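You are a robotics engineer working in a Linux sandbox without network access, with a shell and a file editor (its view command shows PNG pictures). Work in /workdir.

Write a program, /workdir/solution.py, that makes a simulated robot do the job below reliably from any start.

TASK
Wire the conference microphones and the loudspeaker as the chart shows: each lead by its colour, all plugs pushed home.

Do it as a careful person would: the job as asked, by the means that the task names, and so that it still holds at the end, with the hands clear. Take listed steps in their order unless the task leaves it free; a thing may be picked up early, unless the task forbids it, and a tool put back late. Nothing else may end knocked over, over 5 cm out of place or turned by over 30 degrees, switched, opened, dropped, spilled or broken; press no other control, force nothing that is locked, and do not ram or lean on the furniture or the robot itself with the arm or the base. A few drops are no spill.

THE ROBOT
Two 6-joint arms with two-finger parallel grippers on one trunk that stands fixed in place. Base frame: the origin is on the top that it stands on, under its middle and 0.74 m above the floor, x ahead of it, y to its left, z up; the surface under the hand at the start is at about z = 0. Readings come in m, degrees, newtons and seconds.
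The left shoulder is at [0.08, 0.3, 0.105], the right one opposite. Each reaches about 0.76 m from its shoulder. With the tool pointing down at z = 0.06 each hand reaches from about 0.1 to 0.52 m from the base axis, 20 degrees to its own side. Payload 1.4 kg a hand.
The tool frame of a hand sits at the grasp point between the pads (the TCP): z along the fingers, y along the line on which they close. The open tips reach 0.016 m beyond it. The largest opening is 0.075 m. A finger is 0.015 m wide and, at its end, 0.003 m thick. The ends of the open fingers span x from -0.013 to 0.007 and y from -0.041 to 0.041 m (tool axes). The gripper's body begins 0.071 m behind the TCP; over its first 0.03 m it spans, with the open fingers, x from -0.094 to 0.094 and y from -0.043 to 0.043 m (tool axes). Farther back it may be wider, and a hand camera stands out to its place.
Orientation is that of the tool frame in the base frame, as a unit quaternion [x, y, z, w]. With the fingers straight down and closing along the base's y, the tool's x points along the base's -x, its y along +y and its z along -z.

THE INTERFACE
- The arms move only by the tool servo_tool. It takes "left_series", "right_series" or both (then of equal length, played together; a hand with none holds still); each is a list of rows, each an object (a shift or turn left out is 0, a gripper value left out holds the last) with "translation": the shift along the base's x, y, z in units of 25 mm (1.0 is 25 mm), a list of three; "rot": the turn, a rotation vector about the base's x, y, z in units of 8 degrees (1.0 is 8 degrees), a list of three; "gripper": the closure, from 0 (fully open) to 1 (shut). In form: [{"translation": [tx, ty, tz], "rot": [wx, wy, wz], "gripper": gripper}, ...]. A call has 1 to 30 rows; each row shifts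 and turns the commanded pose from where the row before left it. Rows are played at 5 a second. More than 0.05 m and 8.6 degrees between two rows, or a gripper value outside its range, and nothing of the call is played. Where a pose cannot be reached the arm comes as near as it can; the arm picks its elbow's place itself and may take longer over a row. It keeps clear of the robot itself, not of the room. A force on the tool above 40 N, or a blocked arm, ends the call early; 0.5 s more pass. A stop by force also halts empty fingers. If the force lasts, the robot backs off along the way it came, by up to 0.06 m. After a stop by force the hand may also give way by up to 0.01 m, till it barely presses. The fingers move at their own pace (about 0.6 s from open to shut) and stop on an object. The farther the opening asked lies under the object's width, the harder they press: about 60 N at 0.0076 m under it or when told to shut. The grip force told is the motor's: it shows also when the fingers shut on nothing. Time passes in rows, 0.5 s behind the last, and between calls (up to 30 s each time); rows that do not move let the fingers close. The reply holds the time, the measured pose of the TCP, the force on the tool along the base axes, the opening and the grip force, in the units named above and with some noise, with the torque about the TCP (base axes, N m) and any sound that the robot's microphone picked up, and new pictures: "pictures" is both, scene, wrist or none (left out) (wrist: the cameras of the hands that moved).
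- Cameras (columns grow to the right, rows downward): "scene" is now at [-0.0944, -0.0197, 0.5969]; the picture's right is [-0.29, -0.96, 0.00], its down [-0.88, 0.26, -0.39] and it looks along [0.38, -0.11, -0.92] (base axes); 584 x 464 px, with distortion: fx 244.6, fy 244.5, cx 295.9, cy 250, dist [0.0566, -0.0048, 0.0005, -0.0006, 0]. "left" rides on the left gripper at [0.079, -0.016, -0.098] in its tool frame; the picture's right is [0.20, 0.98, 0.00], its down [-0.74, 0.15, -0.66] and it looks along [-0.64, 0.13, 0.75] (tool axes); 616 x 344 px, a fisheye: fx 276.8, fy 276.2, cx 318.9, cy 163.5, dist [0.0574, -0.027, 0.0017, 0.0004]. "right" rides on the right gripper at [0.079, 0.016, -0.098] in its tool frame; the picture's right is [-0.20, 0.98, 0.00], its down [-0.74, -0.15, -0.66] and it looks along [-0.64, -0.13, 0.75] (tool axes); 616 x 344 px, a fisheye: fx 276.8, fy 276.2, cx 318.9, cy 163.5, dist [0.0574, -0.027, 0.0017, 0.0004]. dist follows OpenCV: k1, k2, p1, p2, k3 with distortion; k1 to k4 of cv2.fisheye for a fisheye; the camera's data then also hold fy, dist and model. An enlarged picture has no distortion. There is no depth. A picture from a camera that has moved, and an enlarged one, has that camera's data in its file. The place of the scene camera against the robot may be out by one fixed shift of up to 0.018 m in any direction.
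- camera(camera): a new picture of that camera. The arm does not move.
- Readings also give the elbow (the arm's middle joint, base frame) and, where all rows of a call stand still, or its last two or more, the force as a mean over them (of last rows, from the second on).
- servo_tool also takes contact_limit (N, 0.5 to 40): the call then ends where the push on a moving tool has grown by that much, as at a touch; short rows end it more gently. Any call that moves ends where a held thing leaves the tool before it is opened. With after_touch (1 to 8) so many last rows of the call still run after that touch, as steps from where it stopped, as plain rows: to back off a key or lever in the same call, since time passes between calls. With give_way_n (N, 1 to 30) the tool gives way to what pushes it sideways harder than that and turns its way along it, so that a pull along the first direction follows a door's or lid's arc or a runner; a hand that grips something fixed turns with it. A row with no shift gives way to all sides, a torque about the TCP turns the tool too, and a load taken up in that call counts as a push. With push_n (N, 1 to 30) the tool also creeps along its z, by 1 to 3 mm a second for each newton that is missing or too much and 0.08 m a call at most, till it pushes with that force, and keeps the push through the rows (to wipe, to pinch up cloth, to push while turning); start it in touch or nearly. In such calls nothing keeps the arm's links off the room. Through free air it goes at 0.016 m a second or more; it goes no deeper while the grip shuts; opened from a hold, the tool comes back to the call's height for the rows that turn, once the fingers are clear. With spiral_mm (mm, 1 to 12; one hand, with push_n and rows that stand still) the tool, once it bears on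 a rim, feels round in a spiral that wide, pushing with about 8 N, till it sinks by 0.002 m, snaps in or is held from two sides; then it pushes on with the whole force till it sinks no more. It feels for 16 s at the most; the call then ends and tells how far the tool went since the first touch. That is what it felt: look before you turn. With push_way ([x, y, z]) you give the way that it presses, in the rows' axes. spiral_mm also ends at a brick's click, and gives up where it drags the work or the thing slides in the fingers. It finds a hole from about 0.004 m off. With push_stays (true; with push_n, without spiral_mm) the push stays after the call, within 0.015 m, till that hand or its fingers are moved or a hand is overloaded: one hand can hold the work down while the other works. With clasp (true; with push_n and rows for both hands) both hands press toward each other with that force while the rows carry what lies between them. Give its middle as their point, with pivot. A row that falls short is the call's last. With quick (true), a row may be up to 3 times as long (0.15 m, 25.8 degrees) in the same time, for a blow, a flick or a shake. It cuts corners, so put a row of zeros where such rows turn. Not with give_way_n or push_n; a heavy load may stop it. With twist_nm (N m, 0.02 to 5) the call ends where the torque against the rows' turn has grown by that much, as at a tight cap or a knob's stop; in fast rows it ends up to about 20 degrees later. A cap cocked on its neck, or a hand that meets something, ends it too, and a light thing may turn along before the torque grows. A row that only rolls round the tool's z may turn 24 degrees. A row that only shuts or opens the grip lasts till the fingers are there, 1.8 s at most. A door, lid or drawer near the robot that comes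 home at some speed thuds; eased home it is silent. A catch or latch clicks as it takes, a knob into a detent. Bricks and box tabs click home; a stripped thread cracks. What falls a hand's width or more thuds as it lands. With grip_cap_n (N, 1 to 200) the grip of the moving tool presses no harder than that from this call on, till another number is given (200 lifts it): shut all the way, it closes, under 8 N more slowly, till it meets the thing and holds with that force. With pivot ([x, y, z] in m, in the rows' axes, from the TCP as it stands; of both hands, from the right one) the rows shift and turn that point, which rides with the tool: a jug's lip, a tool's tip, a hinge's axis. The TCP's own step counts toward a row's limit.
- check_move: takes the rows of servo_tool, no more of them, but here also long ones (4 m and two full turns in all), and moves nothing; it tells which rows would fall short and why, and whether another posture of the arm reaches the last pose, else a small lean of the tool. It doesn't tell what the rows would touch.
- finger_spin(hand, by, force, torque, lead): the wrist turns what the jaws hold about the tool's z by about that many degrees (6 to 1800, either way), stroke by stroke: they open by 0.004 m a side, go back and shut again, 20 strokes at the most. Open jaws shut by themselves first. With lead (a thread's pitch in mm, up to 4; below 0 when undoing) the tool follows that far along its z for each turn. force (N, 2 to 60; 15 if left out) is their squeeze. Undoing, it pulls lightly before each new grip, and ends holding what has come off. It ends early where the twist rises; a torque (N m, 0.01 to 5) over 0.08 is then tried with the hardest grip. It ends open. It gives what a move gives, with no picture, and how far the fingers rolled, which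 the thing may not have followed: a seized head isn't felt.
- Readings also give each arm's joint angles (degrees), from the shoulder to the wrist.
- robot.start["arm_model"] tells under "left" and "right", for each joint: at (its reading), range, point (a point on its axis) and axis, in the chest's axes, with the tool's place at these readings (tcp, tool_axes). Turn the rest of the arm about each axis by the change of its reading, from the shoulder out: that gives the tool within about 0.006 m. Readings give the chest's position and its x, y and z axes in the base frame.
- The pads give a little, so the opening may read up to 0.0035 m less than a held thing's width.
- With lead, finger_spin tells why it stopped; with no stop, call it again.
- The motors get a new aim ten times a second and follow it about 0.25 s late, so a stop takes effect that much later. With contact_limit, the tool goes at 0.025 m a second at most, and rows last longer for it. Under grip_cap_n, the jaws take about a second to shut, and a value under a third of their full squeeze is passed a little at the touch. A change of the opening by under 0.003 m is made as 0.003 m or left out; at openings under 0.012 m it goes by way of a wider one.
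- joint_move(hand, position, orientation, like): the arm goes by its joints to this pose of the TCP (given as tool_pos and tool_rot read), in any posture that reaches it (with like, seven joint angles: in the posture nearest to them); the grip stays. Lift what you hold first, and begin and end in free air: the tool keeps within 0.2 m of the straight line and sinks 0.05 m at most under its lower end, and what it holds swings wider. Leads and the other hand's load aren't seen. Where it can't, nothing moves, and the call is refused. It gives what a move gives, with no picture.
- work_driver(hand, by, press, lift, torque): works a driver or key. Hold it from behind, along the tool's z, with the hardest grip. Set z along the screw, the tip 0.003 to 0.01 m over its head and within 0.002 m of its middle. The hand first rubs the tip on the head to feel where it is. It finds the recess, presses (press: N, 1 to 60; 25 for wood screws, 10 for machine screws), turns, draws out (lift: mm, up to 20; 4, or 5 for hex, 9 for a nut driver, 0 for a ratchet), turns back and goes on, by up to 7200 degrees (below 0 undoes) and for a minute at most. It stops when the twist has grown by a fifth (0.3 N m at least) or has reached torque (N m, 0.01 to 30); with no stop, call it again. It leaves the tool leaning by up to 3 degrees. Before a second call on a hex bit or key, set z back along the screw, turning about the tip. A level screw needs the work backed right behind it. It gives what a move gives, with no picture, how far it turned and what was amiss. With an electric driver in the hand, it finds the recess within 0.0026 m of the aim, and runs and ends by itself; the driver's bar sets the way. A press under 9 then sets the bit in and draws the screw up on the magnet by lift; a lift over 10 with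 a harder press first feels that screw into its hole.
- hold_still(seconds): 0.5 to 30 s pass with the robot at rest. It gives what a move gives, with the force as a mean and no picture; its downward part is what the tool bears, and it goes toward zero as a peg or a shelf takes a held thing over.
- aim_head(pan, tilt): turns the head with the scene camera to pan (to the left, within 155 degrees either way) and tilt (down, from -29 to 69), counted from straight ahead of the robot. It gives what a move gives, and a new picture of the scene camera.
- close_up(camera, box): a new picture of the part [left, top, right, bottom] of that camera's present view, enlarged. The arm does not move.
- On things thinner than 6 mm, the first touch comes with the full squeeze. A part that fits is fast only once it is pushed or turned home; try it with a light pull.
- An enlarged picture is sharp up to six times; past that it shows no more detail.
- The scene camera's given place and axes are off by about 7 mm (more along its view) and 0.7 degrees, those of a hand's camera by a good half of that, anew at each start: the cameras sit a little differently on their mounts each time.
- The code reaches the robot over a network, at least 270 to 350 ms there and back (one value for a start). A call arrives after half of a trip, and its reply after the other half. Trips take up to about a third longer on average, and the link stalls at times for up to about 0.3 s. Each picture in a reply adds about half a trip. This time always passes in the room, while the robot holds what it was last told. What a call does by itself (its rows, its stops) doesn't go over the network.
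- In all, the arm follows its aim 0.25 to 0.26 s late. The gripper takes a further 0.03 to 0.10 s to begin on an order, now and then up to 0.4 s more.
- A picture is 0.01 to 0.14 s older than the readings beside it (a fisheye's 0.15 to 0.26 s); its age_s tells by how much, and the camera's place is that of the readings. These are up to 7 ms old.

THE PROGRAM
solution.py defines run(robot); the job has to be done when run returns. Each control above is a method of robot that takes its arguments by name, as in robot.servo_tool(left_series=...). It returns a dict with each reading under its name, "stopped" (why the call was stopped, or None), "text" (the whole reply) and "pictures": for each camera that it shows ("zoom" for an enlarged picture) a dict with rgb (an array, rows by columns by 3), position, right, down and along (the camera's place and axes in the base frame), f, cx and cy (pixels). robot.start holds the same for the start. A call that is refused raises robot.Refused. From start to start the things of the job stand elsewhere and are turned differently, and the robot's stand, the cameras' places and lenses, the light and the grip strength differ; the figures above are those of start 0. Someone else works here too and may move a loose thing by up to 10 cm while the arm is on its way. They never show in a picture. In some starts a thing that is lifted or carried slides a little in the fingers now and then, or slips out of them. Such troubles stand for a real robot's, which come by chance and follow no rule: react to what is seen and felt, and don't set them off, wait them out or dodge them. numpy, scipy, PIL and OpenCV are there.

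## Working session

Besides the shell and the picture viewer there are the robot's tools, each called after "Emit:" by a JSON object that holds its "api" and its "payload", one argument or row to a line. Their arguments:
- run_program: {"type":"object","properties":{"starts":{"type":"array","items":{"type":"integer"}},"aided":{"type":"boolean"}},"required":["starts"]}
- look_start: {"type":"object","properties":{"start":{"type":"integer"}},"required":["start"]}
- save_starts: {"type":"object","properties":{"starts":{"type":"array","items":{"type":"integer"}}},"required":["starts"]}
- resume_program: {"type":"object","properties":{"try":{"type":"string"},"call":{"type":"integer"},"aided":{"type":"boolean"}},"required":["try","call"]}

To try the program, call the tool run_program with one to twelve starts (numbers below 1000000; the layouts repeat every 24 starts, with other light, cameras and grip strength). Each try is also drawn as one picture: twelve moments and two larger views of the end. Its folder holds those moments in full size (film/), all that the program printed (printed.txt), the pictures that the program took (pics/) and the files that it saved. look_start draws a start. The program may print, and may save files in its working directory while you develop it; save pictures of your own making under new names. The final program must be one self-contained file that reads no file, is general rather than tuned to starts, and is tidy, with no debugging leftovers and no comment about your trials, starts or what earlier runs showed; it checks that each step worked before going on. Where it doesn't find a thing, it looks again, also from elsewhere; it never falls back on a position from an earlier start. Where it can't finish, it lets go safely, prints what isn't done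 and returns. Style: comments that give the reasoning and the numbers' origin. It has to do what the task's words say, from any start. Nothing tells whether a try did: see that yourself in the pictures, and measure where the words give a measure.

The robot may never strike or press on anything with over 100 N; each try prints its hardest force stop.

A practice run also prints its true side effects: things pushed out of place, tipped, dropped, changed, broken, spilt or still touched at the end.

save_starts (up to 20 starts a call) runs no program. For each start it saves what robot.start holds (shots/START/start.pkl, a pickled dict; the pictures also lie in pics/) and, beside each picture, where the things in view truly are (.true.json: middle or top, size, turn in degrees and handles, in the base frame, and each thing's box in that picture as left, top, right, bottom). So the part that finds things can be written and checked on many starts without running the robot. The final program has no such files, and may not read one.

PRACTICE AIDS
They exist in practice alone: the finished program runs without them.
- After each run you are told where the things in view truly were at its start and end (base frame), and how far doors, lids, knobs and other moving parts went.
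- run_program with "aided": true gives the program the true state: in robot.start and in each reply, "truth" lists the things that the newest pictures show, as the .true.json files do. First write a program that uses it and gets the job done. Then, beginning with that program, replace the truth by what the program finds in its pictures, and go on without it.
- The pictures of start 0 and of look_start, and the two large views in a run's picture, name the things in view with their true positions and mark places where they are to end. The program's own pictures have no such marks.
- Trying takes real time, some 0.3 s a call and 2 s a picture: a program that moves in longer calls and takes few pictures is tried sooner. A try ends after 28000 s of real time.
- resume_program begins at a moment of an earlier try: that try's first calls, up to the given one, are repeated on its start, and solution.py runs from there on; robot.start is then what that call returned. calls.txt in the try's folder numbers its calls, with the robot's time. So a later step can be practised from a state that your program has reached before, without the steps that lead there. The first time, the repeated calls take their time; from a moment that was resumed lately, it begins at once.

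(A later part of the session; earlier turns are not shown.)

```bash
cd /workdir && cat src/70_plan.py
```

```text
# ------------------------------------------------------------------------------------------------
# Choosing grips and places.  Many choices are drawn up, each gets a cost, and the cheapest is taken.
# ------------------------------------------------------------------------------------------------

# From where a hand first looks, in its tool frame: the arms may be 0.03 m off, and against each
# other 0.045 m.  The shift to the camera's side keeps the goal near the middle of the picture.
STAND_OFF = shift(0.02, 0, -0.062)
LOOK_OPENING, NEAR_OPENING = 0.06, 0.034
SNUG_OPENING = 0.027  # leaves a cable that doubles back beside its plug outside the jaws
BETWEEN_ARMS = np.array([0.25, 0.0])  # where both hands reach best
LEASH = 0.22  # a cable is 0.325 m long; 0.03 m at each end runs straight on, the rest is slack
TAIL = np.array([PLUG_TAIL - 0.03, 0, 0])  # where that straight end stops
# The way of a hand that lays a lead out: how far behind the place where the far plug is to end,
# and how high.  That plug hangs 0.3 m below the hand; it is set down, and then drawn straight.
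LAY_OUT = np.array([(-0.12, 0.37), (-0.08, 0.28), (0.05, 0.2), (0.17, 0.1), (0.29, 0.06)])
DETOUR = 14  # the cost of laying a plug down and picking it up again; an easy step costs 0 to 2
LINE_OF_SIGHT = np.array([-0.57, 0, 0.82])  # from a hand's camera to its fingertips
# A plug that is home, in its socket's frame: nose down, its y toward the front.
SEATED = shift(z=PLUG_FACE) @ turn(Y, 90 * DEG) @ turn(X, -90 * DEG)
# A hand leaves a plug that is in nearly level.  Rising, it would catch the arch of the cable.
RETREAT = np.array([-0.1, 0, 0.015])
# Plans stay this far inside the joints' ranges, to leave room for steering by sight.  A straight
# elbow and a wrist swayed by a right angle steer badly, so they get more.
SPARE_LOW, SPARE_HIGH = np.array([[6, 6, 22, 7, 14, 8], [6, 6, 6, 7, 14, 8]]) * DEG


def grasp(lean, along, depth):
    """The tool's pose in a plug's frame, the jaws closing along the plug's y.

    At a `lean` of 0 the fingers come straight down on the lying plug, the camera over its cable;
    at 90 degrees they come from behind, at -90 from the front.  The point `along` the plug's axis
    lies `depth` behind the middle of the fingertips.
    """
    return shift(x=along) @ turn(Y, np.pi - lean) @ shift(z=depth) @ inverse(TIPS)


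def plugging_grasp(pitch):
    """By the wide faces, so that the hand leans toward the front by `pitch` when the plug is in."""
    return turn(X, 90 * DEG) @ grasp(90 * DEG + pitch, 0, 6 * MM)


def nose_grasp(plug, lean):
    """By the nose, as deep as leaves the fingers' edges a little room before the plug's body."""
    grasps = grasp(lean, 0, 3 * MM * np.abs(np.cos(lean)))
    edges = place(grasps, np.array([(5, 0, 16), (-5, 0, 16), (-13, 0, 8)]) * MM)
    room = 7 * MM if plug.is_round else 4.5 * MM
    return shift(x=PLUG_FACE + room - edges[..., X].min(-1)) @ grasps


def improve(rough_costs, fine_costs, whim, middle, spread):
    """The lowest cost and its row of numbers, sought at random and then round the best ones.

    `fine_costs` take long to work out, and are only added where the rough ones leave a chance.
    """
    samples, costs = np.zeros((0, len(middle))), np.zeros(0)
    wave = RANDOM.normal(0, 0.7 / spread)
    for share in np.geomspace(0.6, 0.1, 7):
        if len(samples):
            new = RANDOM.normal(RANDOM.choice(samples, 600), share * spread)
        else:
            new = RANDOM.normal(middle, spread, (15000, len(middle)))
        rough = rough_costs(new) + whim / 2 * np.sin((new - middle) @ wave)
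        best = np.argsort(rough)[:min(np.isfinite(rough).sum(), 200 if len(samples) else 600)]
        if len(best):
            samples = np.vstack([samples, new[best]])
            costs = np.r_[costs, rough[best] + fine_costs(new[best])]
            best = np.argsort(costs)[:min(np.isfinite(costs).sum(), 12)]
            samples, costs = samples[best], costs[best]
    return (costs[0], samples[0]) if len(samples) else (np.inf, middle)


def posture_cost(hand, tools):
    q = joints_for(hand, tools)
    spare = np.minimum(q - JOINT_LOW - SPARE_LOW, JOINT_HIGH - SPARE_HIGH - q).min(-1)
    return np.where(spare > 0, 1 - ramp(spare, 0, 12 * DEG), np.inf)


def swollen(balls, points):
    """Balls that allow for a hand whose place at some point is known, but its turn only to 3°."""
    centres, radii = balls
    return centres, radii + 3 * DEG * length(centres - points[..., None, :])


def stand_cost(bench, hand, tools, opening, by_sight=False):
    """How awkward tool poses are; infinite where out of reach or too near to something.

    A hand that is steered `by_sight` of what stands on the table may come much nearer to it.  If
    need be, a fingertip may slide down a casing's side.
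    """
    costs = posture_cost(hand, tools)
    fine = np.isfinite(costs)
    balls = arm_balls(hand, joints_for(hand, tools[fine]), opening)
    if by_sight:
        balls = swollen(balls, (tools[fine] @ TIPS)[..., :3, 3])
    room = np.minimum(bench.clearance(balls, table=not by_sight) - (0 if by_sight else 0.015),
                      foot_clearance(tools[fine]) - 0.01)
    room[(balls[0][..., Z] < balls[1] - 2 * MM).any(-1)] = -1
    costs[fine] += np.interp(room / MM, [-3, 3, 20], [8, 1.5, 0], left=np.inf)
    return costs


def approach_cost(bench, hand, tools, opening, by_sight=False):
    """The cost of standing at tool poses and of coming to them along the fingers."""
    return (stand_cost(bench, hand, tools, opening, by_sight)
            + stand_cost(bench, hand, tools @ STAND_OFF, LOOK_OPENING, by_sight))


def clutter_distance(points, clutter):
    return cKDTree(clutter[:, :2]).query(points[..., :2])[0]


# -- picking up ----------------------------------------------------------------------------------

@dataclass
class Pick:
    cost: float
    hand: str
    part: str
    pose: np.ndarray  # of the plug
    grasp: np.ndarray
    opening: float


def plan_pick(bench, hand, plug, pose, onward):
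    """The best way for a hand to pick up a plug; `onward` gives the cost of going on with each part.

    On the body, leans round 20 degrees leave the nose free for the other hand; those round 165 are
    the same with the hand turned about.  On the nose, leans round -25 and 210 leave the body free.
    """
    ends = place(pose, [(PLUG_TAIL, 0, 0), (plug.tip, 0, 0)])
    clutter = bench.clutter[line_distance(bench.clutter, *ends) > 0.015]
    picks = []
    for part, opening in (("body", 34), ("body", 25), ("nose", 30), ("boot", 20)):
        if part not in onward:
            continue
        leans = ([*range(-40, 1, 8), *range(198, 231, 6)] if part == "nose"
                 else [*range(-30, 61, 10), *range(150, 211, 10)])
        quarter, tilt, lean = choices(range(4), range(-24, 25, 12), leans)
        if part == "nose":
            grasps = nose_grasp(plug, lean * DEG)
            costs = np.minimum(np.abs(lean + 25), np.abs(lean - 210)) / 10
        else:
            along = -20 if part == "boot" else -6 if plug.is_round else -3  # white must show well
            grasps = grasp(lean * DEG, along * MM, 3.5 * MM)
            costs = (np.minimum(np.abs(lean - 20), np.abs(lean - 165) + 30) / 20
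                     + 2 * plug.is_round * (lean < 10))
        grasps = turn(X, (90 * quarter + tilt) * DEG) @ grasps
        jaws = place(pose @ grasps, grid(0, np.linspace(-1, 1, 7) * opening / 2, 16) * MM)
        costs += (approach_cost(bench, hand, pose @ grasps, opening * MM, True) + onward[part]
                  + 4 * ramp(clutter_distance(jaws, clutter).min(1), 8 * MM, 2 * MM)
                  + np.abs(tilt) / 10 + (opening < 30) + bench.whim * RANDOM.random(len(lean)))
        picks.append(Pick(costs.min(), hand, part, pose, grasps[costs.argmin()], opening * MM))
    return cheapest(picks)


def off_table(plug, pose, hold):
    """A grasp on a lying plug, turned about the fingertips till the camera is clear of the table.

    The hand may lean 6 degrees more than is read, which brings the camera 0.014 m lower.
    """
    holds = hold @ TIPS @ turn(Y, np.array(sorted(range(-20, 21), key=abs)) * DEG) @ inverse(TIPS)
    heights = (place(pose @ holds, HAND_BALLS[:, :3])[..., Z] - HAND_BALLS[:, 3]).min(1)
    return holds[np.minimum(heights - place(pose, plug.corners)[:, Z].min(), 0.014).argmax()]


def cheapest(options):
    return min(options, key=lambda option: option.cost)


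# -- plugging in ---------------------------------------------------------------------------------

def plugging_costs(bench, hand, plug, key, grasps):
    """The ways round that a plug may sit in a socket, and their costs (rows) for some grasps."""
    seats = SEATED @ turn(X, plug.alike * DEG)
    local = seats[:, None] @ grasps
    aside = np.abs(np.arctan2(local[..., Y, Z], local[..., X, Z])).ravel()
    tools = bench.socket(key) @ local.reshape(-1, 4, 4)
    above = shift(z=plug.tip - PLUG_FACE + 0.01) @ tools
    costs = (approach_cost(bench, hand, above, 2 * PLUG_RADIUS, True)
             + stand_cost(bench, hand, tools, 2 * PLUG_RADIUS, True)
             + np.where(aside < 55 * DEG, aside / (20 * DEG), np.inf))  # it steers by the label
    return seats, costs.reshape(len(seats), -1)


def plan_seat(bench, hand, plug, key, held):
    """The pose in a socket's frame in which a hand can put the plug that it holds."""
    seats, costs = plugging_costs(bench, hand, plug, key, inverse(held))
    # With the plug further from the fingers' line, the camera would not see into the socket.
    if costs.min() == np.inf or not 0.3 < held[X, X] < 0.88 or held[Z, X] < 0:
        raise Setback(f"the {hand} hand cannot plug in with this grip")
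    return seats[costs.argmin()]


def plan_plugging(bench, hand, plug, key):
    """The cost and the best grasp for plugging into a socket.

    The more the hand leans, the further it is from the goosenecks and the loudspeaker's tower, but
    the flatter is its camera's view of the socket.  A grasp may come out 3 degrees steeper.
    """
    pitches = np.arange(30, 55, 3)
    grasps = plugging_grasp(pitches * DEG)
    costs = plugging_costs(bench, hand, plug, key, grasps)[1].min(0) + (pitches - 30) / 5
    costs = (costs[1:] + costs[:-1]) / 2
    return costs.min(), grasps[1 + costs.argmin()]


def plan_waiting(bench, helper, held, key, work):
    """The tool pose in which the helper holds a lead's other plug while the worker is at `work`.

    That is well within the cable's reach, its tail toward the socket, and over the bare table.
    """
    worker, tail = OTHER[helper], place(bench.socket(key) @ SEATED, TAIL)
    back = shift(*bench.socket(key)[:3, :3] @ RETREAT) @ work
    crowded = bench.beside(*(arm_balls(worker, joints_for(worker, tool), NEAR_OPENING)
                             for tool in (work, back)))

    def tools_for(samples):
        x, y, z, yaw, pitch, roll = samples.T
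        yaw = yaw + np.arctan2(y - ARM_BASE[helper][Y], x - ARM_BASE[helper][X])
        return shift(x, y, z) @ turn(Z, yaw) @ turn(Y, np.pi - pitch) @ turn(Z, roll)

    def rough_costs(samples):
        tools = tools_for(samples)
        poses = tools @ held
        way = place(poses, TAIL) - tail
        return (posture_cost(helper, tools) + np.abs(poses[:, Z, 3] - 0.09) / 0.04
                + np.interp(length(way), [0.12, 0.15, 0.2], [0, 1, 8], right=np.inf)
                - 1.5 * (poses[:, :3, X] * way).sum(1) / length(way)
                + 3 * ramp(way @ bench.row[:3, X], -0.08, -0.03)
                + 3 * ramp(line_clearance(work, tail, tail + way), 0.03, 0))

    def fine_costs(samples):
        return stand_cost(crowded, helper, tools_for(samples), 0.01)

    cost, best = improve(rough_costs, fine_costs, bench.whim,
                         np.r_[tail[:2] - 0.1 * bench.row[:2, X], 0.12, 0, 45 * DEG, 0],
                         np.r_[0.12, 0.15, 0.04, 25 * DEG, 25 * DEG, 60 * DEG])
    if cost == np.inf:
        raise Setback(f"the {helper} hand has no place to wait")
    return tools_for(best)


# -- passing from hand to hand -------------------------------------------------------------------

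def hands_clear(grasp_a, grasps_b):
    """Whether two hands on one plug keep clear of each other, either of them open."""
    def bulk(grasps, opening):
        centres, radii = hand_balls(opening)
        return swollen((place(grasps, centres), radii), np.zeros(3))

    return np.all([ball_clearance(bulk(grasp_a, a), bulk(grasps_b, b)) > -1 * MM
                   for a, b in ((0.016, NEAR_OPENING), (NEAR_OPENING, 0.008))], 0)


@dataclass
class Meeting:
    cost: float
    pose: np.ndarray = None  # of the plug
    grasps: dict = None  # by hand


def plan_meeting(bench, plug, worker, hold, vice, anchor, near):
    """Where the worker, with the grasp `hold`, and the helper, with `vice`, can share a plug.

    The plug stays about level with the worker above it: the cable then hangs down out of the way.
    Staying low and `near` where the lead lies disturbs it least.  If the cable is fast at an
    `anchor`, its length is a hard limit, and the worker's camera must not get behind it.  The
    cameras should look down, as the table is a plainer background than the room, against which a
    white plug hardly shows at all.
    """
    helper = OTHER[worker]
    vices = turn(X, plug.alike * DEG) @ vice
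    vices = vices[hands_clear(hold, vices)]
    if not len(vices):
        return Meeting(np.inf)
    wrist_up = np.arctan2(-hold[Y, Z], -hold[Z, Z])

    def meetings(samples):
        side, x, y, z, yaw, dip, roll = samples.T
        # Halfway between straight across and straight at the helper's base suits both arms.
        yaw = yaw + np.arctan2(ARM_BASE[helper][Y] - y, (ARM_BASE[helper][X] - x) / 2)
        poses = shift(x, y, z) @ turn(Z, yaw) @ turn(Y, dip) @ turn(X, wrist_up + roll)
        return poses, {helper: vices[np.int_(side % 1 * len(vices))], worker: hold}

    def rough_costs(samples):
        poses, grasps = meetings(samples)
        costs = length(samples[:, 5:]) / (30 * DEG) + np.abs(poses[:, Z, 3] - 0.12) / 0.04
        for hand, each in grasps.items():
            tools = poses @ each
            rise = tools[:, Z, :3] @ LINE_OF_SIGHT
            costs += (posture_cost(hand, tools) + ramp(rise, -0.1, 0.5)
                      + 4 * (plug.colour == "white") * ramp(rise, -0.7, 0))
        if anchor is None:
            return costs + np.maximum(length(place(poses, TAIL) - near) - 0.14, 0) / 0.05
        cable = line_clearance(poses @ hold, poses[:, :3, 3], anchor)
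        stretch = length(place(poses, TAIL) - anchor)
        return (costs + 5 * ramp(cable, 0.05, 0)
                + np.interp(stretch, [0.05, 0.13, LEASH - 0.02, LEASH], [2, 0, 1, 3], right=np.inf))

    def fine_costs(samples):
        poses, grasps = meetings(samples)
        return sum(approach_cost(bench, hand, poses @ each, NEAR_OPENING)
                   for hand, each in grasps.items())

    middle = BETWEEN_ARMS if anchor is None else (BETWEEN_ARMS + anchor[:2]) / 2
    cost, best = improve(rough_costs, fine_costs, bench.whim, np.r_[0, middle, 0.16, 0, 0, 0],
                         np.r_[0.5, 0.07, 0.09, 0.04, 35 * DEG, 22 * DEG, 35 * DEG])
    return Meeting(cost, *meetings(best))


def plan_regrip(bench, plug, worker, hold, final, anchor, near):
    """The meeting at which the helper takes a plug, so that it can give it back in a `final` grasp.

    The helper best comes in line with the nose and takes it by its narrow sides.  A round plug it
    takes from any side, and then has to see its face: the worker's finger may hide the rest.
    """
    best = Meeting(np.inf)
    ways = ((0, -25), [0]) if plug.is_round else ((0, 35, -35, 60), (0, 1))
    for slant, quarter in itertools.product(*ways):
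        cost = abs(slant) / 20 + quarter
        if cost + 4 < best.cost:  # else it could not be much better
            vice = turn(X, quarter * 90 * DEG) @ nose_grasp(plug, (slant - 90) * DEG)
            first, second = (plan_meeting(bench, plug, worker, each, vice, anchor, near)
                             for each in (hold, final))
            best = cheapest([best, replace(first, cost=cost + first.cost + second.cost)])
    return best


# -- laying down ---------------------------------------------------------------------------------

def lying_cost(bench, hand, poses, grasps):
    """How badly plugs lie for being picked up with one of some grasps.

    A plug never lands just as it is meant to, so it needs room round it and may be turned.
    """
    ends = place(poses, [TAIL, -TAIL])
    costs = 4 * ramp(bench.clearance((ends, np.zeros(2)), table=False), 0.06, 0.01)
    for spring in (-25, 0, 25):
        costs += np.min([np.minimum(stand_cost(bench, hand, poses @ turn(Z, spring * DEG) @ each,
                                               NEAR_OPENING, True), 4) for each in grasps], 0)
    return costs


def plan_lay_down(bench, hand, plug, held, near, anchor=None):
    """The tool pose that lays a held plug down near a point, so that it is easy to take again."""
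    corners = np.vstack([place(held, plug.corners), *fingers(FINGER_CORNERS, NEAR_OPENING)])
    again = [grasp(20 * DEG, 0, 0), turn(X, np.pi) @ grasp(165 * DEG, 0, 0)]

    def tools_for(samples):
        x, y, yaw, lean = samples.T
        tools = shift(x, y) @ turn(Z, yaw) @ turn(Y, np.pi - lean)
        return shift(z=3 * MM - place(tools, corners)[..., Z].min(-1)) @ tools

    def rough_costs(samples):
        tools = tools_for(samples)
        poses = tools @ held
        costs = (length((poses[:, :3, 3] - near)[:, :2]) / 0.04 + 5 * np.abs(poses[:, Z, X])
                 + 4 * ramp(clutter_distance(poses[:, :3, 3], bench.clutter), 0.05, 0.01)
                 + posture_cost(hand, tools) + 9 * ramp(np.abs(samples[:, 3]), 28 * DEG, 40 * DEG))
        if anchor is not None:  # the further from it, the less the cable lifts the plug's tail
            costs += np.interp(length(place(poses, TAIL) - anchor), [0.1, LEASH - 0.03, LEASH],
                               [4, 0, 3], right=np.inf)
        return costs

    def fine_costs(samples):
        tools = tools_for(samples)
        poses = tools @ held
        lying = shift(*poses[:, :2, 3].T, PLUG_RADIUS) @ turn(Z, heading(poses))
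        return (approach_cost(bench, hand, shift(z=0.03) @ tools, NEAR_OPENING)
                + lying_cost(bench, hand, lying, again))

    cost, best = improve(rough_costs, fine_costs, bench.whim, np.r_[near[:2], 0, 0],
                         np.r_[0.07, 0.07, 2, 25 * DEG])
    if cost == np.inf:
        raise Setback("there is no place to lay the plug down")
    return tools_for(best)


def plan_lay_out(bench, worker, plug):
    """The tool poses by which the worker lays a lead out, and the spot where its far plug ends.

    That is a clear spot with the plug's nose toward the helper, give or take the 0.07 m by which the
    cable's curl draws it on and toward the robot.  The hand goes along the row with its camera leading.  It leans well forward, so
    that the curl lies down flat instead of arching up and rolling the far plug over.
    """
    helper = OTHER[worker]
    grasps = [turn(X, np.pi) @ nose_grasp(plug, 210 * DEG)]
    behind, heights = LAY_OUT.T[..., None]
    side = np.sign(ARM_BASE[helper][Y])
    across = heading(bench.row) + side * 90 * DEG

    def landings(samples):
        x, y, yaw = np.transpose(samples)
        return shift(x, y, PLUG_RADIUS) @ turn(Z, across + yaw)

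    def ways(samples):
        poses = landings(samples)
        x, y, _ = np.moveaxis((poses @ shift(x=-behind))[..., :3, 3], -1, 0)
        yaw = np.arctan2(y - ARM_BASE[worker][Y], x - ARM_BASE[worker][X])
        pitch = np.interp(heights, (0.06, 0.34), (38, 60)) * DEG
        roll = np.clip(wrap(yaw[-1] - heading(poses)), -98 * DEG, 98 * DEG)
        return shift(x, y, heights) @ turn(Z, yaw) @ turn(Y, np.pi - pitch) @ turn(Z, roll)

    def rough_costs(samples):
        track = place(landings(samples), grid(np.linspace(-0.06, 0.03, 4), 0, 0))
        cable = place(inverse(bench.row) @ landings(samples), grid([0, -0.24], 0, 0))
        return (posture_cost(worker, ways(samples)).mean(0) + np.abs(samples[:, 2]) / (15 * DEG)
                + 3 * ramp(clutter_distance(track, bench.clutter), 0.05, 0.01).mean(1)
                + 8 * ramp(UNIT_FRONT - cable[..., X].max(1), 0.16, 0.02))

    def fine_costs(samples):
        return (sum(stand_cost(bench, worker, tools, 2 * PLUG_RADIUS) for tools in ways(samples))
                + np.mean([lying_cost(bench, helper, landings(samples) @ shift(x, side * y), grasps)
                           for x, y in ((0.02, 0.05), (0, -0.02), (-0.07, 0.05))], 0))

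    cost, best = improve(rough_costs, fine_costs, bench.whim, np.r_[BETWEEN_ARMS, 0],
                         np.r_[0.05, 0.08, 15 * DEG])
    if cost == np.inf:
        raise Setback("there is no place to lay the lead out")
    return ways([best])[:, 0], landings(best)[:3, 3]


def plan_turn_about(bench, hand, start, goal):
    """The postures by which a hand with a plug gets from one posture's roll to another's.

    It rolls with the fingers straight down, and then sways them away from the cable.  Otherwise
    they would scoop the cable up as they lean forward, and it would stay hooked over them.
    """
    yaws, outs = choices(np.arange(-60, 61, 10) * DEG, (0.22, 0.25, 0.28))
    postures = np.tile(rest_joints(yaws, outs, 0.11, 0), (4, 1, 1))
    postures[..., ROLL] = np.interp(range(4), (0, 2), (start[ROLL], goal[ROLL]))[:, None]
    postures[-1, :, SWAY] = -np.sign(goal[ROLL]) * 50 * DEG
    room = bench.clearance(arm_balls(hand, postures, NEAR_OPENING)).min(0)
    way = tool_distance(postures[0], start) + tool_distance(postures[-1], goal)
    return postures[:, np.argmin(way + ramp(room, 0.05, -0.05))]
```

```bash
cd /workdir && cat src/85_hands.py && cat src/80_sight.py
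```

```text
# ------------------------------------------------------------------------------------------------
# Handling a plug
# ------------------------------------------------------------------------------------------------

# What the shut jaws read on each part, in mm: across the plug's y, across its z, and how far a
# reading may be from that.  The pads give by about a millimetre.
FLAT_WIDTHS = {"body": (16.0, 14.1, 1.6), "nose": (10.5, 7.0, 1.6), "boot": (7.0, 7.0, 4.0)}
ROUND_WIDTHS = {"body": (13.2, 13.2, 1.3), "nose": (5.2, 5.2, 1.6), "boot": (7.0, 7.0, 4.0)}
FULL_SQUEEZE = 7.6 * MM  # the jaws press hardest when told to shut this far beyond what they hold


def turned_like(pose, other, angles):
    """A plug's pose, rolled by that one of some angles which brings it nearest to another."""
    options = pose @ turn(X, np.array(angles) * DEG)
    return options[(options[:, :3, :3] * other[:3, :3]).sum((1, 2)).argmax()]


def squared(held, angles):
    """A plug's pose in the tool frame after the jaws have centred it and squared it up."""
    pitch = np.arctan2(-held[Z, X], held[X, X])
    return turned_like(shift(held[X, 3], 0, held[Z, 3]) @ turn(Y, pitch), held, angles)


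class Hands:
    def __init__(self, rig, bench):
        self.rig, self.bench = rig, bench
        self.plug = None  # the shape that is being handled
        self.anchor = None  # where its cable is fast, if the other end is in
        self.held = {}  # hand -> the plug's pose in its tool frame
        self.engaged = set()  # the hands whose fingers are round the plug, open or shut
        self.mismatch = dict.fromkeys(HANDS, np.zeros(3))  # how far off a hand finds the other
        self.bias = dict.fromkeys(HANDS, np.zeros(3))  # and what the head camera has shown

    # -- moving ----------------------------------------------------------------------------------

    def fold(self, hand):
        """Lift a hand from where it starts and fold the arm, before anything is known of the room."""
        rig = self.rig
        tool, q = rig.tool(hand), rig.joints(hand)
        out = length(tool[:2, 3] - ARM_BASE[hand][:2])
        rig.visit(hand, [rest_joints(q[0], out, min(tool[Z, 3] + 0.06, 0.3), 12 * DEG),
                         rest_joints(q[0], out, 0.3, 40 * DEG), rest_joints()])

    def calibrate(self, hand):
        """Find how the camera sits on a hand, against one background after another."""
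        rig = self.rig
        for pitch, yaw in ((58, 0), (72, 0), (50, 0), (85, 0), (65, 20), (65, -20)):
            rig.visit(hand, [rest_joints(yaw * DEG, 0.24, 0.37, pitch * DEG)], opening=FULL_OPENING)
            backdrop = hand_view(rig, hand, 0.27, 0.07)
            sightings = []
            for opening in (0.04, 0.012):
                opening = rig.grip(hand, opening)
                view = hand_view(rig, hand, 0.27, 0.07)
                sightings.append((view, rig.tool(hand), opening, fingertip_pixels(view, backdrop)))
            rig.grip(hand, FULL_OPENING)
            fix = None if any(s[-1] is None for s in sightings) else fit_mount(sightings)
            if fix is not None:
                rig.mount[hand] = fix @ rig.mount[hand]
                rig.visit(hand, [rest_joints()])
                return
        raise Setback(f"the {hand} camera does not show its fingertips")

    def tails(self, tools):
        """Where the cable leaves those plugs that are fast, with the hands at some tool poses."""
        tails = [place(tools[hand] @ self.held[hand], TAIL) for hand in tools if hand in self.held]
        return tails if self.anchor is None else [*tails, self.anchor]

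    def travel(self, goals, opening=None):
        """Go to joint angles (by hand) on a free way; with a plug, slowly and within its cable."""
        rig = self.rig
        now = {hand: rig.joints(hand) for hand in HANDS}
        carrying = any(hand in self.held for hand in goals)

        def by_hand(postures):
            return dict(zip(goals, np.swapaxes(postures, 0, 1)))

        def room(postures):
            q = now | by_hand(postures)
            balls = {hand: rig.balls(hand, q[hand]) for hand in HANDS}
            tools = {hand: tool_pose(hand, q[hand]) for hand in HANDS}
            tails, gaps = self.tails(tools), [ball_clearance(*balls.values())]
            for hand in goals:
                gaps += [self.bench.clearance(balls[hand]), foot_clearance(tools[hand])]
                if carrying and len(tails) == 2:  # the cable must not get caught behind the camera
                    gaps += [LEASH + 0.04 - length(np.subtract(*tails)),
                             line_clearance(tools[hand], *tails) + 0.02]
            return np.min(gaps, 0)

        start, goal = (np.array([each[hand] for hand in goals]) for each in (now, goals))
        if np.abs(goal - start).max() > 1.5 * DEG:
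            rig.follow(by_hand(plan_route(start, goal, room, 0.015 if carrying else 0.03)), opening)

    def move(self, hand, tool, opening=None):
        self.travel({hand: nearest_joints(hand, tool)}, opening)

    def rest(self, hand):
        self.travel({hand: rest_joints()})

    def lay_out(self, hand):
        """Lift a lead clear of all others and lay it out straight; gives where its far end lands."""
        rig = self.rig
        tools, spot = plan_lay_out(self.bench, hand, self.plug)
        top, *stops = joints_for(hand, tools)
        upright, *turning = plan_turn_about(self.bench, hand, rig.joints(hand), top)
        self.travel({hand: upright})
        rig.visit(hand, turning, 0.02)
        self.travel({hand: top})
        rig.call("hold_still", seconds=2)  # for the lead to stop swinging
        rig.visit(hand, stops, 0.015)
        return spot

    # -- gripping --------------------------------------------------------------------------------

    def look_at_plug(self, hand, guess, reach=0.012, enough=0.7, rolls=(0,)):
        """The plug's fit in a hand's camera, when it may be `reach` from a guess."""
        view, covers = hand_view(self.rig, hand, 0.3 + 5 * reach, 0.15), self.rig.finger_solids(hand)
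        fits = [seek_plug(view, self.plug, guess @ turn(X, roll * DEG), covers, reach, enough)
                for roll in rolls]
        fit = max(fits, key=lambda fit: fit.support + 0.02 * (fit is fits[0]))
        return fit if gap(fit.pose, guess)[0] < reach + 0.025 else Fit(guess, 0.0)

    def check_sight(self, hand, fit):
        if fit.support < 0.4:
            raise Setback(f"the {hand} camera does not show the {self.plug.colour} plug")
        return fit

    def find(self, hand, guess, hold, enough=0.7, rolls=(0,)):
        """Stand off from a grasp and find the plug.  A finger may hide it: then the hand steps aside."""
        tool = guess @ hold @ STAND_OFF
        self.move(hand, tool, LOOK_OPENING)
        fit = self.look_at_plug(hand, guess, 0.035, enough, rolls)
        for aside in np.copysign(0.025, (inverse(tool) @ fit.pose)[Y, 3]) * np.array([1, -1]):
            if fit.support < enough - 0.15:
                self.rig.glide(hand, tool @ shift(y=aside))
                fit = max(fit, self.look_at_plug(hand, guess, 0.035, enough, rolls),
                          key=lambda fit: fit.merit(guess))
        return self.check_sight(hand, fit)

    def track(self, hand, before):
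        """Look again after a short move.

        A poor fit, as with the cable right behind the plug, is mostly wrong in size and thus in
        distance.  That is therefore weighed against what the fit before has said.
        """
        fit = self.check_sight(hand, self.look_at_plug(hand, before.pose))
        eye = (self.rig.tool(hand) @ self.rig.mount[hand])[:3, 3]
        ray = fit.pose[:3, 3] - eye
        doubt = 0.8 * ramp(before.support - fit.support, 0.03, 0.2)
        pose = shift(*doubt * ray * (length(before.pose[:3, 3] - eye) / length(ray) - 1)) @ fit.pose
        if np.any(np.greater(gap(before.pose, pose), (0.03, 40 * DEG))):
            raise Setback(f"the plug has moved away from the {hand} hand")
        return Fit(pose, max(fit.support, before.support - 0.04))

    def close_in(self, hand, seen, hold, opening):
        """Steer the open jaws round a plug that was `seen` from afar; gives its pose."""
        rig = self.rig
        self.engaged.add(hand)
        fit = Fit(seen.pose, seen.support - 0.15)
        for back, play in ((0.02, (5 * MM, 0.11 * opening, 6 * MM)), (0, (2 * MM, 3 * MM, 2 * MM))):
            for patience in (0.8, 1, 1.25, 1.5):
                if patience > 1:  # a fingertip that touches something would stick there
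                    rig.glide(hand, fit.pose @ hold @ shift(z=-back - 8 * MM))
                rig.glide(hand, fit.pose @ hold @ shift(z=-back), opening=opening)
                fit = self.track(hand, fit)
                miss = inverse(rig.tool(hand) @ TIPS) @ fit.pose @ hold @ shift(z=-back) @ TIPS
                miss = max(*np.abs(miss[:3, 3]) / play, length(to_vector(miss)[3:]) / (6 * DEG))
                if miss < patience:
                    break
            if miss > 2.2:
                raise Setback(f"the {hand} hand does not get to the plug")
        return fit.pose

    def take(self, hand, pose, part):
        """Shut the jaws on a part of the plug; their opening shows which way round it is.

        They are told to shut no further than gives their full squeeze.  Should the plug's body slip
        out, they do not crush the cable that follows it.
        """
        rig = self.rig
        held = inverse(rig.tool(hand)) @ pose
        *widths, leeway = (ROUND_WIDTHS if self.plug.is_round else FLAT_WIDTHS)[part]
        width = rig.grip(hand, max(min(widths) * MM - FULL_SQUEEZE, 0)) / MM
        off = np.abs(width - np.array(widths))
        if off.min() > leeway:
            raise Setback(f"the {hand} hand shut on {width:.1f} mm, not on a plug's {part}")
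        self.hold(hand, squared(held, [90 * k for k in range(4) if off[k % 2] == off.min()]))

    def hold(self, hand, held):
        self.held[hand] = held
        axis = place(held, grid(np.linspace(-0.03, self.plug.tip - 0.005, 7), 0, 0))
        self.rig.load[hand] = np.c_[axis, np.full(len(axis), PLUG_RADIUS)]

    def check_grip(self, hand):
        if hand not in self.held or not self.rig.grips(hand):
            raise Setback(f"the {hand} hand no longer holds the {self.plug.colour} plug")

    def check_hold(self, hand, view):
        """Follow a plug that has slid in the jaws: along the pads, or turning between them.

        Its own cable, or a glint, can draw a fit aside, so the pose from the time of the grip is
        kept unless another one fits clearly better.
        """
        self.check_grip(hand)
        tool, covers = self.rig.tool(hand), self.rig.finger_solids(hand)
        pose = tool @ self.held[hand]
        fit = fit_outline(view, self.plug, pose, (0.01, 0.1, 0.01, 0.01, 0.01, 0.01), 0, covers,
                          axes=tool)
        if fit.support < 0.85:
            pads = tool @ shift(z=0.01)
            turned = pads @ turn(Y, np.array([0, -15, 15, -30, 30]) * DEG) @ inverse(pads) @ pose
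            slid = locate(view, self.plug, turned, (2, 0.1, 2, 0.01, 2, 0.01), 0.009, covers, tool)
            if slid.support > max(fit.support + 0.1, 0.6):
                fit = slid
                self.hold(hand, inverse(tool) @ slid.pose)
        if fit.support < 0.3:
            raise Setback(f"the {self.plug.colour} plug is no longer in place in the fingers")

    def let_go(self, hand, way=None):
        """Open the jaws and draw them away, along the fingers unless another `way` is given."""
        rig = self.rig
        if rig.opening(hand) < NEAR_OPENING - 10 * MM:
            rig.grip(hand, NEAR_OPENING)
        self.held.pop(hand, None)
        self.engaged.discard(hand)
        rig.load[hand] = NO_LOAD
        tool = rig.tool(hand)
        way = -0.06 * tool[:3, Z] if way is None else way
        path = joints_for(hand, shift(*np.outer(way, np.arange(1, 7) / 6)) @ tool)
        path = path[np.abs(path - path[0]).max(1) < 35 * DEG]  # a wrist swayed far would swing round
        with suppress(Setback):  # the way on is planned from wherever the hand gets to
            rig.follow({hand: np.clip(path, JOINT_LOW, JOINT_HIGH)})

    def clear(self, hand):
        if hand in self.engaged:
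            self.let_go(hand)
        self.rest(hand)

    def lay_down(self, hand, near):
        rig, other = self.rig, OTHER[hand]
        tool = plan_lay_down(self.bench.beside(rig.balls(other)), hand, self.plug, self.held[hand],
                             near, *self.tails({other: rig.tool(other)}))
        self.move(hand, shift(z=0.03) @ tool)
        rig.glide(hand, tool, 0.005)
        self.let_go(hand)

    def pick(self, pick, plan):
        """Pick up a plug.  If from close by it proves to lie otherwise, `plan` makes a new pick."""
        rig, hand = self.rig, pick.hand
        rolls = (0,) if self.plug.is_round else (0, 90)  # the head camera cannot tell these apart
        expected, error = pick.pose[:3, 3], self.bias[hand]
        for _ in range(3):
            seen = self.find(hand, shift(*error) @ pick.pose, pick.grasp, 0.8, rolls)
            error = (seen.pose[:3, 3] - expected) * [1, 1, 0]
            if gap(seen.pose, pick.pose)[1] < 16 * DEG:
                break
            pose = shift(*expected - seen.pose[:3, 3]) @ seen.pose
            pose[Z, 3] -= min(place(pose, self.plug.corners)[:, Z].min(), 0)
            pick = plan(hand, pose)
            if pick.cost == np.inf:
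                raise Setback(f"the {hand} hand cannot get at the {self.plug.colour} plug")
        seen = self.close_in(hand, seen, off_table(self.plug, seen.pose, pick.grasp), pick.opening)
        self.take(hand, seen, pick.part)
        error = (seen[:3, 3] - expected) * [1, 1, 0]
        if length(error) < 0.045:  # else somebody has moved the plug
            self.bench.correct(0.25 * error)  # the head camera and this arm share the blame
            self.bias[hand] = 0.5 * error
        rig.glide(hand, shift(z=0.05) @ rig.tool(hand))
        return pick.part

    def pass_to(self, taker, part, plan):
        """One hand takes the plug from the other; `plan` gives the meeting for the giver's grasp."""
        rig, giver = self.rig, OTHER[taker]

        def meet():
            self.check_grip(giver)
            meeting = plan(inverse(self.held[giver]))
            if meeting.cost == np.inf:
                raise Setback("the hands cannot meet")
            held = turned_like(self.held[giver], inverse(meeting.grasps[giver]), self.plug.alike)
            self.move(giver, meeting.pose @ inverse(held))
            pose = rig.tool(giver) @ held
            self.plug.jaws = rig.finger_solids(giver, inverse(held))
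            try:
                seen = self.find(taker, shift(*self.mismatch[taker]) @ pose, meeting.grasps[taker])
                seen = self.close_in(taker, seen, meeting.grasps[taker], SNUG_OPENING)
            finally:
                self.plug.jaws = ()
            self.take(taker, seen, part)
            # A grip on the nose leaves no doubt which way round the body is, and thus how wide.
            if part == "body" and gap(rig.tool(taker) @ self.held[taker], seen)[1] > 45 * DEG:
                raise Setback(f"the cable has got between the {taker} hand's jaws")
            error = 0.8 * (seen - pose)[:3, 3]
            self.mismatch = {taker: error, giver: -error}

        def recover():
            self.clear(taker)
            self.check_grip(giver)
            with suppress(Setback):  # a plug that is held by its nose may be hidden by the fingers
                self.check_hold(giver, hand_view(rig, giver, 0.45, 0.15))
            self.bench.vary()

        persist(meet, recover=recover)
        self.let_go(giver)
# ------------------------------------------------------------------------------------------------
# What the head camera finds on the table
# ------------------------------------------------------------------------------------------------

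TILE = 0.22  # the radius of a view with about a pixel to the millimetre
TILES = grid((0.46, 0.22, 0.7), (0, -0.28, 0.28, -0.56, 0.56), 0.02).reshape(-1, 3)


class Lookout:
    def __init__(self, rig, bench):
        self.rig, self.bench = rig, bench
        self.pan = None
        self.duds = []  # the places where a hand has gone for a plug in vain

    def view(self, middle, radius):
        """Turns the head only for what lies far to a side, where the lens is least true."""
        pan = 30 * round(np.arctan2(middle[Y], middle[X] + 0.3) / (75 * DEG))
        if pan != self.pan:
            self.rig.call("aim_head", pan=pan, tilt=50)
            self.pan = pan
        return head_view(self.rig, middle, radius, self.bench.head_fix)

    def find_units(self):
        """Search the table for all units.  Their known height shows the camera's error in that."""
        units, sightings = self.bench.units, []
        for middle in TILES:
            view = self.view(middle, TILE)
            sightings += sight_units(view, middle, 0.3, units.values())
            fits = best_sightings(sightings)
            if sum(fit.support > 0.75 for fit in fits.values()) == len(units):
                break
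        if len(fits) < len(units):
            raise Setback(f"not in sight: {', '.join(set(units) - set(fits))}")
        height = np.median([fit.pose[Z, 3] for fit in fits.values()])
        for name, fit in fits.items():
            units[name].pose = at_level(view, fit.pose, height)
        self.bench.correct(UP * (UNIT_HEIGHT - height))
        self.bench.mark_row()

    def read_chart(self):
        row = self.bench.row
        units = sorted(self.bench.units.values(), key=lambda unit: -unit.pose[:3, 3] @ row[:3, Y])
        guess = row @ CHART_FOOT @ shift(z=0.2)
        return Chart(units).read(self.view(guess[:3, 3], TILE), guess)

    def review(self, unit):
        """Follow a unit that has been moved, and strike off plugs that are no longer in it."""
        bench = self.bench
        plugs = {key: Plug(colour) for key, colour in bench.plugged.items() if key[0] == unit.name}
        middle = unit.pose[:3, 3]
        view = self.view(middle, TILE)
        fit = locate(view, unit, unit.pose @ turn(Z, np.array([0, -6, 6]) * DEG),
                     (30, 30, 5, 0.01, 0.01, 8), 0.02,
                     [place(bench.socket(key) @ SEATED, plug.body) for key, plug in plugs.items()])
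        if fit.support < 0.65:
            sightings = sight_units(view, middle, TILE, bench.units.values())
            fit = clearly_better(fit, best_sightings(sightings).get(unit.name, fit))
        if fit.support < 0.5:  # something hides it; the hand's camera will have to find it
            return
        unit.pose = at_level(view, fit.pose, UNIT_HEIGHT)
        for key, plug in plugs.items():
            seated = bench.socket(key) @ SEATED
            if fit_outline(view, plug, seated, (2, 2, 2, 1, 1, 1), 3 * MM).support < 0.3:
                del bench.plugged[key]

    def loose_plugs(self, plug, near, count, further=7):
        """The poses of up to `count` plugs that lie `near` a point, or in some `further` views."""
        fits = []
        for middle in [near, *TILES[np.argsort(length(TILES - near))[:further]]]:
            view = self.view(middle, TILE)
            if middle is near:
                self.note_clutter(view, middle)
            for pixel in plug_spots(view, plug.colour, view.scale(middle)):
                fits += [fit_loose_plug(view, plug, pixel, level)
                         for level in self.levels(view, pixel)]
            found = []
            for fit in sorted(fits, key=lambda fit: -self.trust(fit)):
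                pixel = view.pixels(fit.pose[:3, 3])
                if fit.support > 0.58 and all(length(view.pixels(other.pose[:3, 3]) - pixel)
                                              > 0.012 * view.scale(middle) for other in found):
                    found.append(fit)
            if sum(self.trust(fit) > 0.72 for fit in found) >= count:
                break
        return [fit.pose for fit in found[:count] if self.trust(fit) > self.trust(found[0]) - 0.2]

    def trust(self, fit):
        """Less on top of the units, where lettering and socket plates can pass for a white plug."""
        return (fit.support - 0.12 * (fit.pose[Z, 3] > UNIT_HEIGHT)
                - 0.06 * sum(length(fit.pose[:3, 3] - dud) < 0.015 for dud in self.duds))

    def levels(self, view, pixel):
        """What a loose plug that is seen at a pixel may rest on: the table, or a unit's top."""
        bench = self.bench
        not_loose = ([(bench.socket(key) @ SEATED, 0.015) for key in bench.plugged]
                     + [(self.rig.tool(hand), 0.06) for hand in HANDS])
        for level in (0, UNIT_HEIGHT):
            spot = view.at_height(pixel, level + PLUG_RADIUS)
            sight = np.linspace(spot, (spot + view.eye) / 2, 100)
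            borne = level == 0 or min(box_distance(spot, *each) for each in bench.casings()) < 0.012
            in_sight = min(box_distance(sight, *each).min() for each in bench.boxes()) > -7 * MM
            if borne and in_sight and all(length(sight - pose[:3, 3]).min() > radius
                                          for pose, radius in not_loose):
                yield level

    def note_clutter(self, view, middle):
        """Note where leads lie before the units, so that the fingers can keep off them."""
        mask = np.any([lead_mask(view, colour, view.scale(middle)) for colour in COLOURS], 0)
        spots = view.at_height(2 * np.argwhere(mask[::2, ::2])[:, ::-1], PLUG_RADIUS)
        self.bench.clutter = spots[place(inverse(self.bench.row), spots)[:, X] < UNIT_FRONT - 0.02]


def at_level(view, pose, height):
    """A pose, slid along the line of sight to a height."""
    middle = pose[:3, 3]
    return shift(*view.at_height(view.pixels(middle), height) - middle) @ pose
```

```bash
cd /workdir && cat src/00_head.py src/60_bench.py
```

```text
"""Wire the conference set as its chart shows.

The plugs lie flat on the table and have to go into their sockets nose down, their wide side
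running from front to back.  A hand that has picked a plug off the table cannot hold it so without
its wrist meeting the goosenecks.  So each plug is re-gripped in the air:

    1. the hand that will plug it in (the worker) picks it up from above;
    2. the other hand (the helper) takes it by the nose and gives it a quarter turn;
    3. the worker takes it again from behind, by its wide faces;
    4. the worker comes at the socket from the front, pushes the plug home and tests it.

The arms' readings are off by millimetres and degrees, and a socket leaves half a millimetre of
play.  The head camera therefore only says roughly where things are.  Each grip and each insertion
is steered by the hand's own camera, which sees the fingers and the goal in one picture.

Lengths are in metres, angles in radians, poses are 4 x 4 matrices in the base frame.
"""
import itertools
from collections import Counter
from contextlib import suppress
from copy import copy
from dataclasses import dataclass, replace
from functools import partial

import cv2
import numpy as np
from scipy import ndimage
from scipy.optimize import least_squares
from scipy.sparse.csgraph import dijkstra
from scipy.spatial import ConvexHull, cKDTree
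from scipy.spatial.transform import Rotation

MM = 1e-3
DEG = np.pi / 180
X, Y, Z = 0, 1, 2
UP = np.array([0.0, 0.0, 1.0])
HANDS = ("left", "right")
OTHER = {"left": "right", "right": "left"}
RANDOM = np.random.default_rng(0)


class Setback(Exception):
    """A step did not work; the caller tidies up and tries again."""


def persist(step, *arguments, tries=3, recover=lambda: None):
    """Try a step till it works, but only so often."""
    for _ in range(tries - 1):
        with suppress(Setback):
            return step(*arguments)
        recover()
    return step(*arguments)


# ------------------------------------------------------------------------------------------------
# Poses.  Where it makes sense these take arrays, so that many poses are worked out at once.
# ------------------------------------------------------------------------------------------------

def turn(axis, angle):
    """A turn about the X, Y or Z axis."""
    pose = np.tile(np.eye(4), np.shape(angle) + (1, 1))
    i, j = (axis + 1) % 3, (axis + 2) % 3
    pose[..., i, i] = pose[..., j, j] = np.cos(angle)
    pose[..., j, i] = np.sin(angle)
    pose[..., i, j] = -np.sin(angle)
    return pose


def shift(x=0.0, y=0.0, z=0.0):
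    vector = np.stack(np.broadcast_arrays(x, y, z), -1)
    pose = np.tile(np.eye(4), vector.shape[:-1] + (1, 1))
    pose[..., :3, 3] = vector
    return pose


def inverse(pose):
    return np.linalg.inv(pose)


def place(pose, points):
    """Points given in the frame `pose`, in the frame that `pose` is given in."""
    points = np.asarray(points, float)
    if points.ndim == 1:
        return pose[..., :3, :3] @ points + pose[..., :3, 3]
    return points @ np.swapaxes(pose[..., :3, :3], -1, -2) + pose[..., None, :3, 3]


def from_vector(vector):
    """The pose for six numbers: a shift and a rotation vector."""
    pose = shift(*vector[:3])
    pose[:3, :3] = Rotation.from_rotvec(vector[3:]).as_matrix()
    return pose


def to_vector(pose):
    return np.r_[pose[:3, 3], Rotation.from_matrix(pose[:3, :3]).as_rotvec()]


def gap(pose, other):
    """The distance and the angle between two poses."""
    vector = to_vector(inverse(pose) @ other)
    return length(vector[:3]), length(vector[3:])


def heading(pose):
    """Which way a pose's x axis points, seen from above."""
    return np.arctan2(pose[..., Y, X], pose[..., X, X])


def wrap(angle):
    return (angle + np.pi) % (2 * np.pi) - np.pi


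def length(vectors):
    return np.linalg.norm(vectors, axis=-1)


def ramp(value, low, high):
    """0 at `low`, 1 at `high`, level beyond them."""
    return np.clip((value - low) / (high - low), 0, 1)


def choices(*values):
    """All combinations of some values, as one array for each."""
    return np.array(list(itertools.product(*values)), float).T


def grid(xs, ys, zs):
    """All points with these coordinates; a single number adds no dimension."""
    return np.squeeze(np.stack(np.meshgrid(xs, ys, zs, indexing="ij"), -1))
# ------------------------------------------------------------------------------------------------
# What stands on the table, and ways for the arms between it
# ------------------------------------------------------------------------------------------------

# In a unit's frame: a microphone's gooseneck with its head, as balls, and the loudspeaker's tower.
GOOSENECK = np.array([(77, 0, z, 7) for z in range(5, 120, 16)]
                     + [(72, 0, 135, 7), (66, 0, 152, 7), (56, 0, 178, 16)]) * MM
TOWER = np.array([(32, -52, 0), (92, 52, 110)]) * MM
MAST = np.array([(-0.15, -0.04, 0), (0.01, 0.04, 0.7)])  # carries the head; in the base frame


def box(pose, corners):
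    """The middle and the half sizes of a box between two corners."""
    low, high = np.asarray(corners)
    return pose @ shift(*(low + high) / 2), (high - low) / 2


class Bench:
    """The things that the arms have to keep clear of."""

    def __init__(self):
        self.units = make_units()
        self.head_fix = np.eye(4)  # the head camera's error, as far as it is known
        self.row = None  # a frame on the table under the middle of the units, x toward the chart
        self.plugged = {}  # (unit, socket) -> colour
        self.clutter = np.zeros((0, 3))  # points on the leads that lie about
        self.arms = []  # the balls of arms that stand in the way
        self.whim = 0  # chance in the plans' costs, so that a way that has failed is not tried for ever

    def vary(self):
        self.whim = min(self.whim + 1, 4)

    def beside(self, *arms):
        bench = copy(self)
        bench.arms = list(arms)
        return bench

    def socket(self, key):
        return self.units[key[0]].socket(key[1])

    def mark_row(self):
        spots = np.array([unit.pose[:3, 3] for unit in self.units.values()])
        along = np.linalg.svd(spots - spots.mean(0))[2][0]
        along *= np.sign(along @ sum(unit.pose[:3, Y] for unit in self.units.values()))
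        self.row = shift(*spots.mean(0)[:2]) @ turn(Z, np.arctan2(-along[X], along[Y]))

    def correct(self, error):
        """Shift all that the head camera has shown, and will show."""
        self.head_fix = shift(*error) @ self.head_fix
        for unit in self.units.values():
            unit.pose = shift(*error) @ unit.pose

    def casings(self):
        return [box(unit.pose, [(UNIT_FRONT, -unit.width / 2, -UNIT_HEIGHT),
                                (UNIT_BACK, unit.width / 2, 0)]) for unit in self.units.values()]

    def boxes(self):
        chart = box(self.row @ CHART_FOOT, [(0, -0.24, 0), (0.1, 0.25, 0.32)])
        wall = box(self.row, [(0.30, -2, 0), (1, 2, 2)])
        return self.casings() + [box(self.units["SPEAKER"].pose, TOWER), chart, wall,
                                 box(np.eye(4), MAST)]

    def balls(self):
        """The goosenecks, and the plugs that are in, with the upright part of their cables."""
        stub = np.array([(0, 0, z, 11) for z in (12, 30, 48)]) * MM
        groups = [(unit.pose, GOOSENECK) for unit in self.units.values() if "OUT" in unit.sockets]
        groups += [(self.socket(key), stub) for key in self.plugged]
        return (np.vstack([place(pose, balls[:, :3]) for pose, balls in groups]),
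                np.concatenate([balls[:, 3] for _, balls in groups]))

    def clearance(self, balls, table=True):
        """The narrowest gap between an arm's balls and the table with all that stands on it."""
        centres, radii = balls
        gaps = table * [centres[..., Z]] + [box_distance(centres, *each) for each in self.boxes()]
        return np.min([(np.min(gaps, 0) - radii).min(-1), ball_clearance(balls, self.balls())]
                      + [ball_clearance(balls, arm) - 0.02 for arm in self.arms], 0)


def rest_joints(yaw=0.0, out=0.22, height=0.33, pitch=50 * DEG):
    """An arm folded up over its base: above all on the table, and out of the head camera's way."""
    return joints_for("left", shift(*ARM_BASE["left"][:2]) @ turn(Z, yaw) @ shift(out, 0, height)
                      @ turn(Y, np.pi - pitch))


def plan_route(start, goal, room, pace):
    """A path for some arms along which `room` (their joint angles -> metres to spare) stays ample.

    It is the shortest way through some random postures between the two ends and raised arms;
    a leg is only checked once a shortest way would use it.
    """
    ends = np.array([start, goal])
    end_room = room(ends)
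    high = rest_joints(out=np.array([0.22, 0.42]))
    for wanted, count, power in ((0.03, 120, 1), (0.02, 200, 1.4), (0.008, 400, 2)):
        def free(q):  # near an end that has little room, less will have to do
            away = tool_distance(q[:, None], ends).mean(-1)
            return room(q) > np.minimum((end_room - 4 * MM + 0.1 * away).min(1), wanted)

        mix = RANDOM.dirichlet([0.6, 0.6, 0.25, 0.25], count * len(start) ** 2)
        nodes = np.tensordot(mix, np.broadcast_arrays(start, goal, *high), 1)
        nodes[..., 0] = mix[:, :2] @ ends[..., 0] / mix[:, :2].sum(1, keepdims=True)
        nodes += RANDOM.normal(size=nodes.shape) * RANDOM.uniform(0, 20 * DEG, (len(mix), 1, 1))
        nodes = np.vstack([ends, nodes[free(nodes) & (joint_room(nodes).min(-1) > 2 * DEG)][:count]])
        levers = [0.4, 0.4, 0.35, 0.25, 0.2, 0.08]  # of the joints, in metres
        weighted = (nodes * levers).reshape(len(nodes), -1)
        legs = length(weighted[:, None] - weighted) ** power + 0.01  # short legs are oftener free
        for _ in range(count):
            before = dijkstra(legs, indices=1, return_predecessors=True)[1]
            if before[0] < 0:
                break
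            path, node = [], 0
            while node != 1:
                a, b = nodes[node], nodes[before[node]]
                if not free(joint_line(a, b, 0.012, 3 * DEG)).all():
                    legs[node, before[node]] = legs[before[node], node] = 0
                    break
                path.append(joint_line(a, b, pace))
                node = before[node]
            else:
                return np.vstack(path)
    raise Setback("there is no free way for the arm")
```

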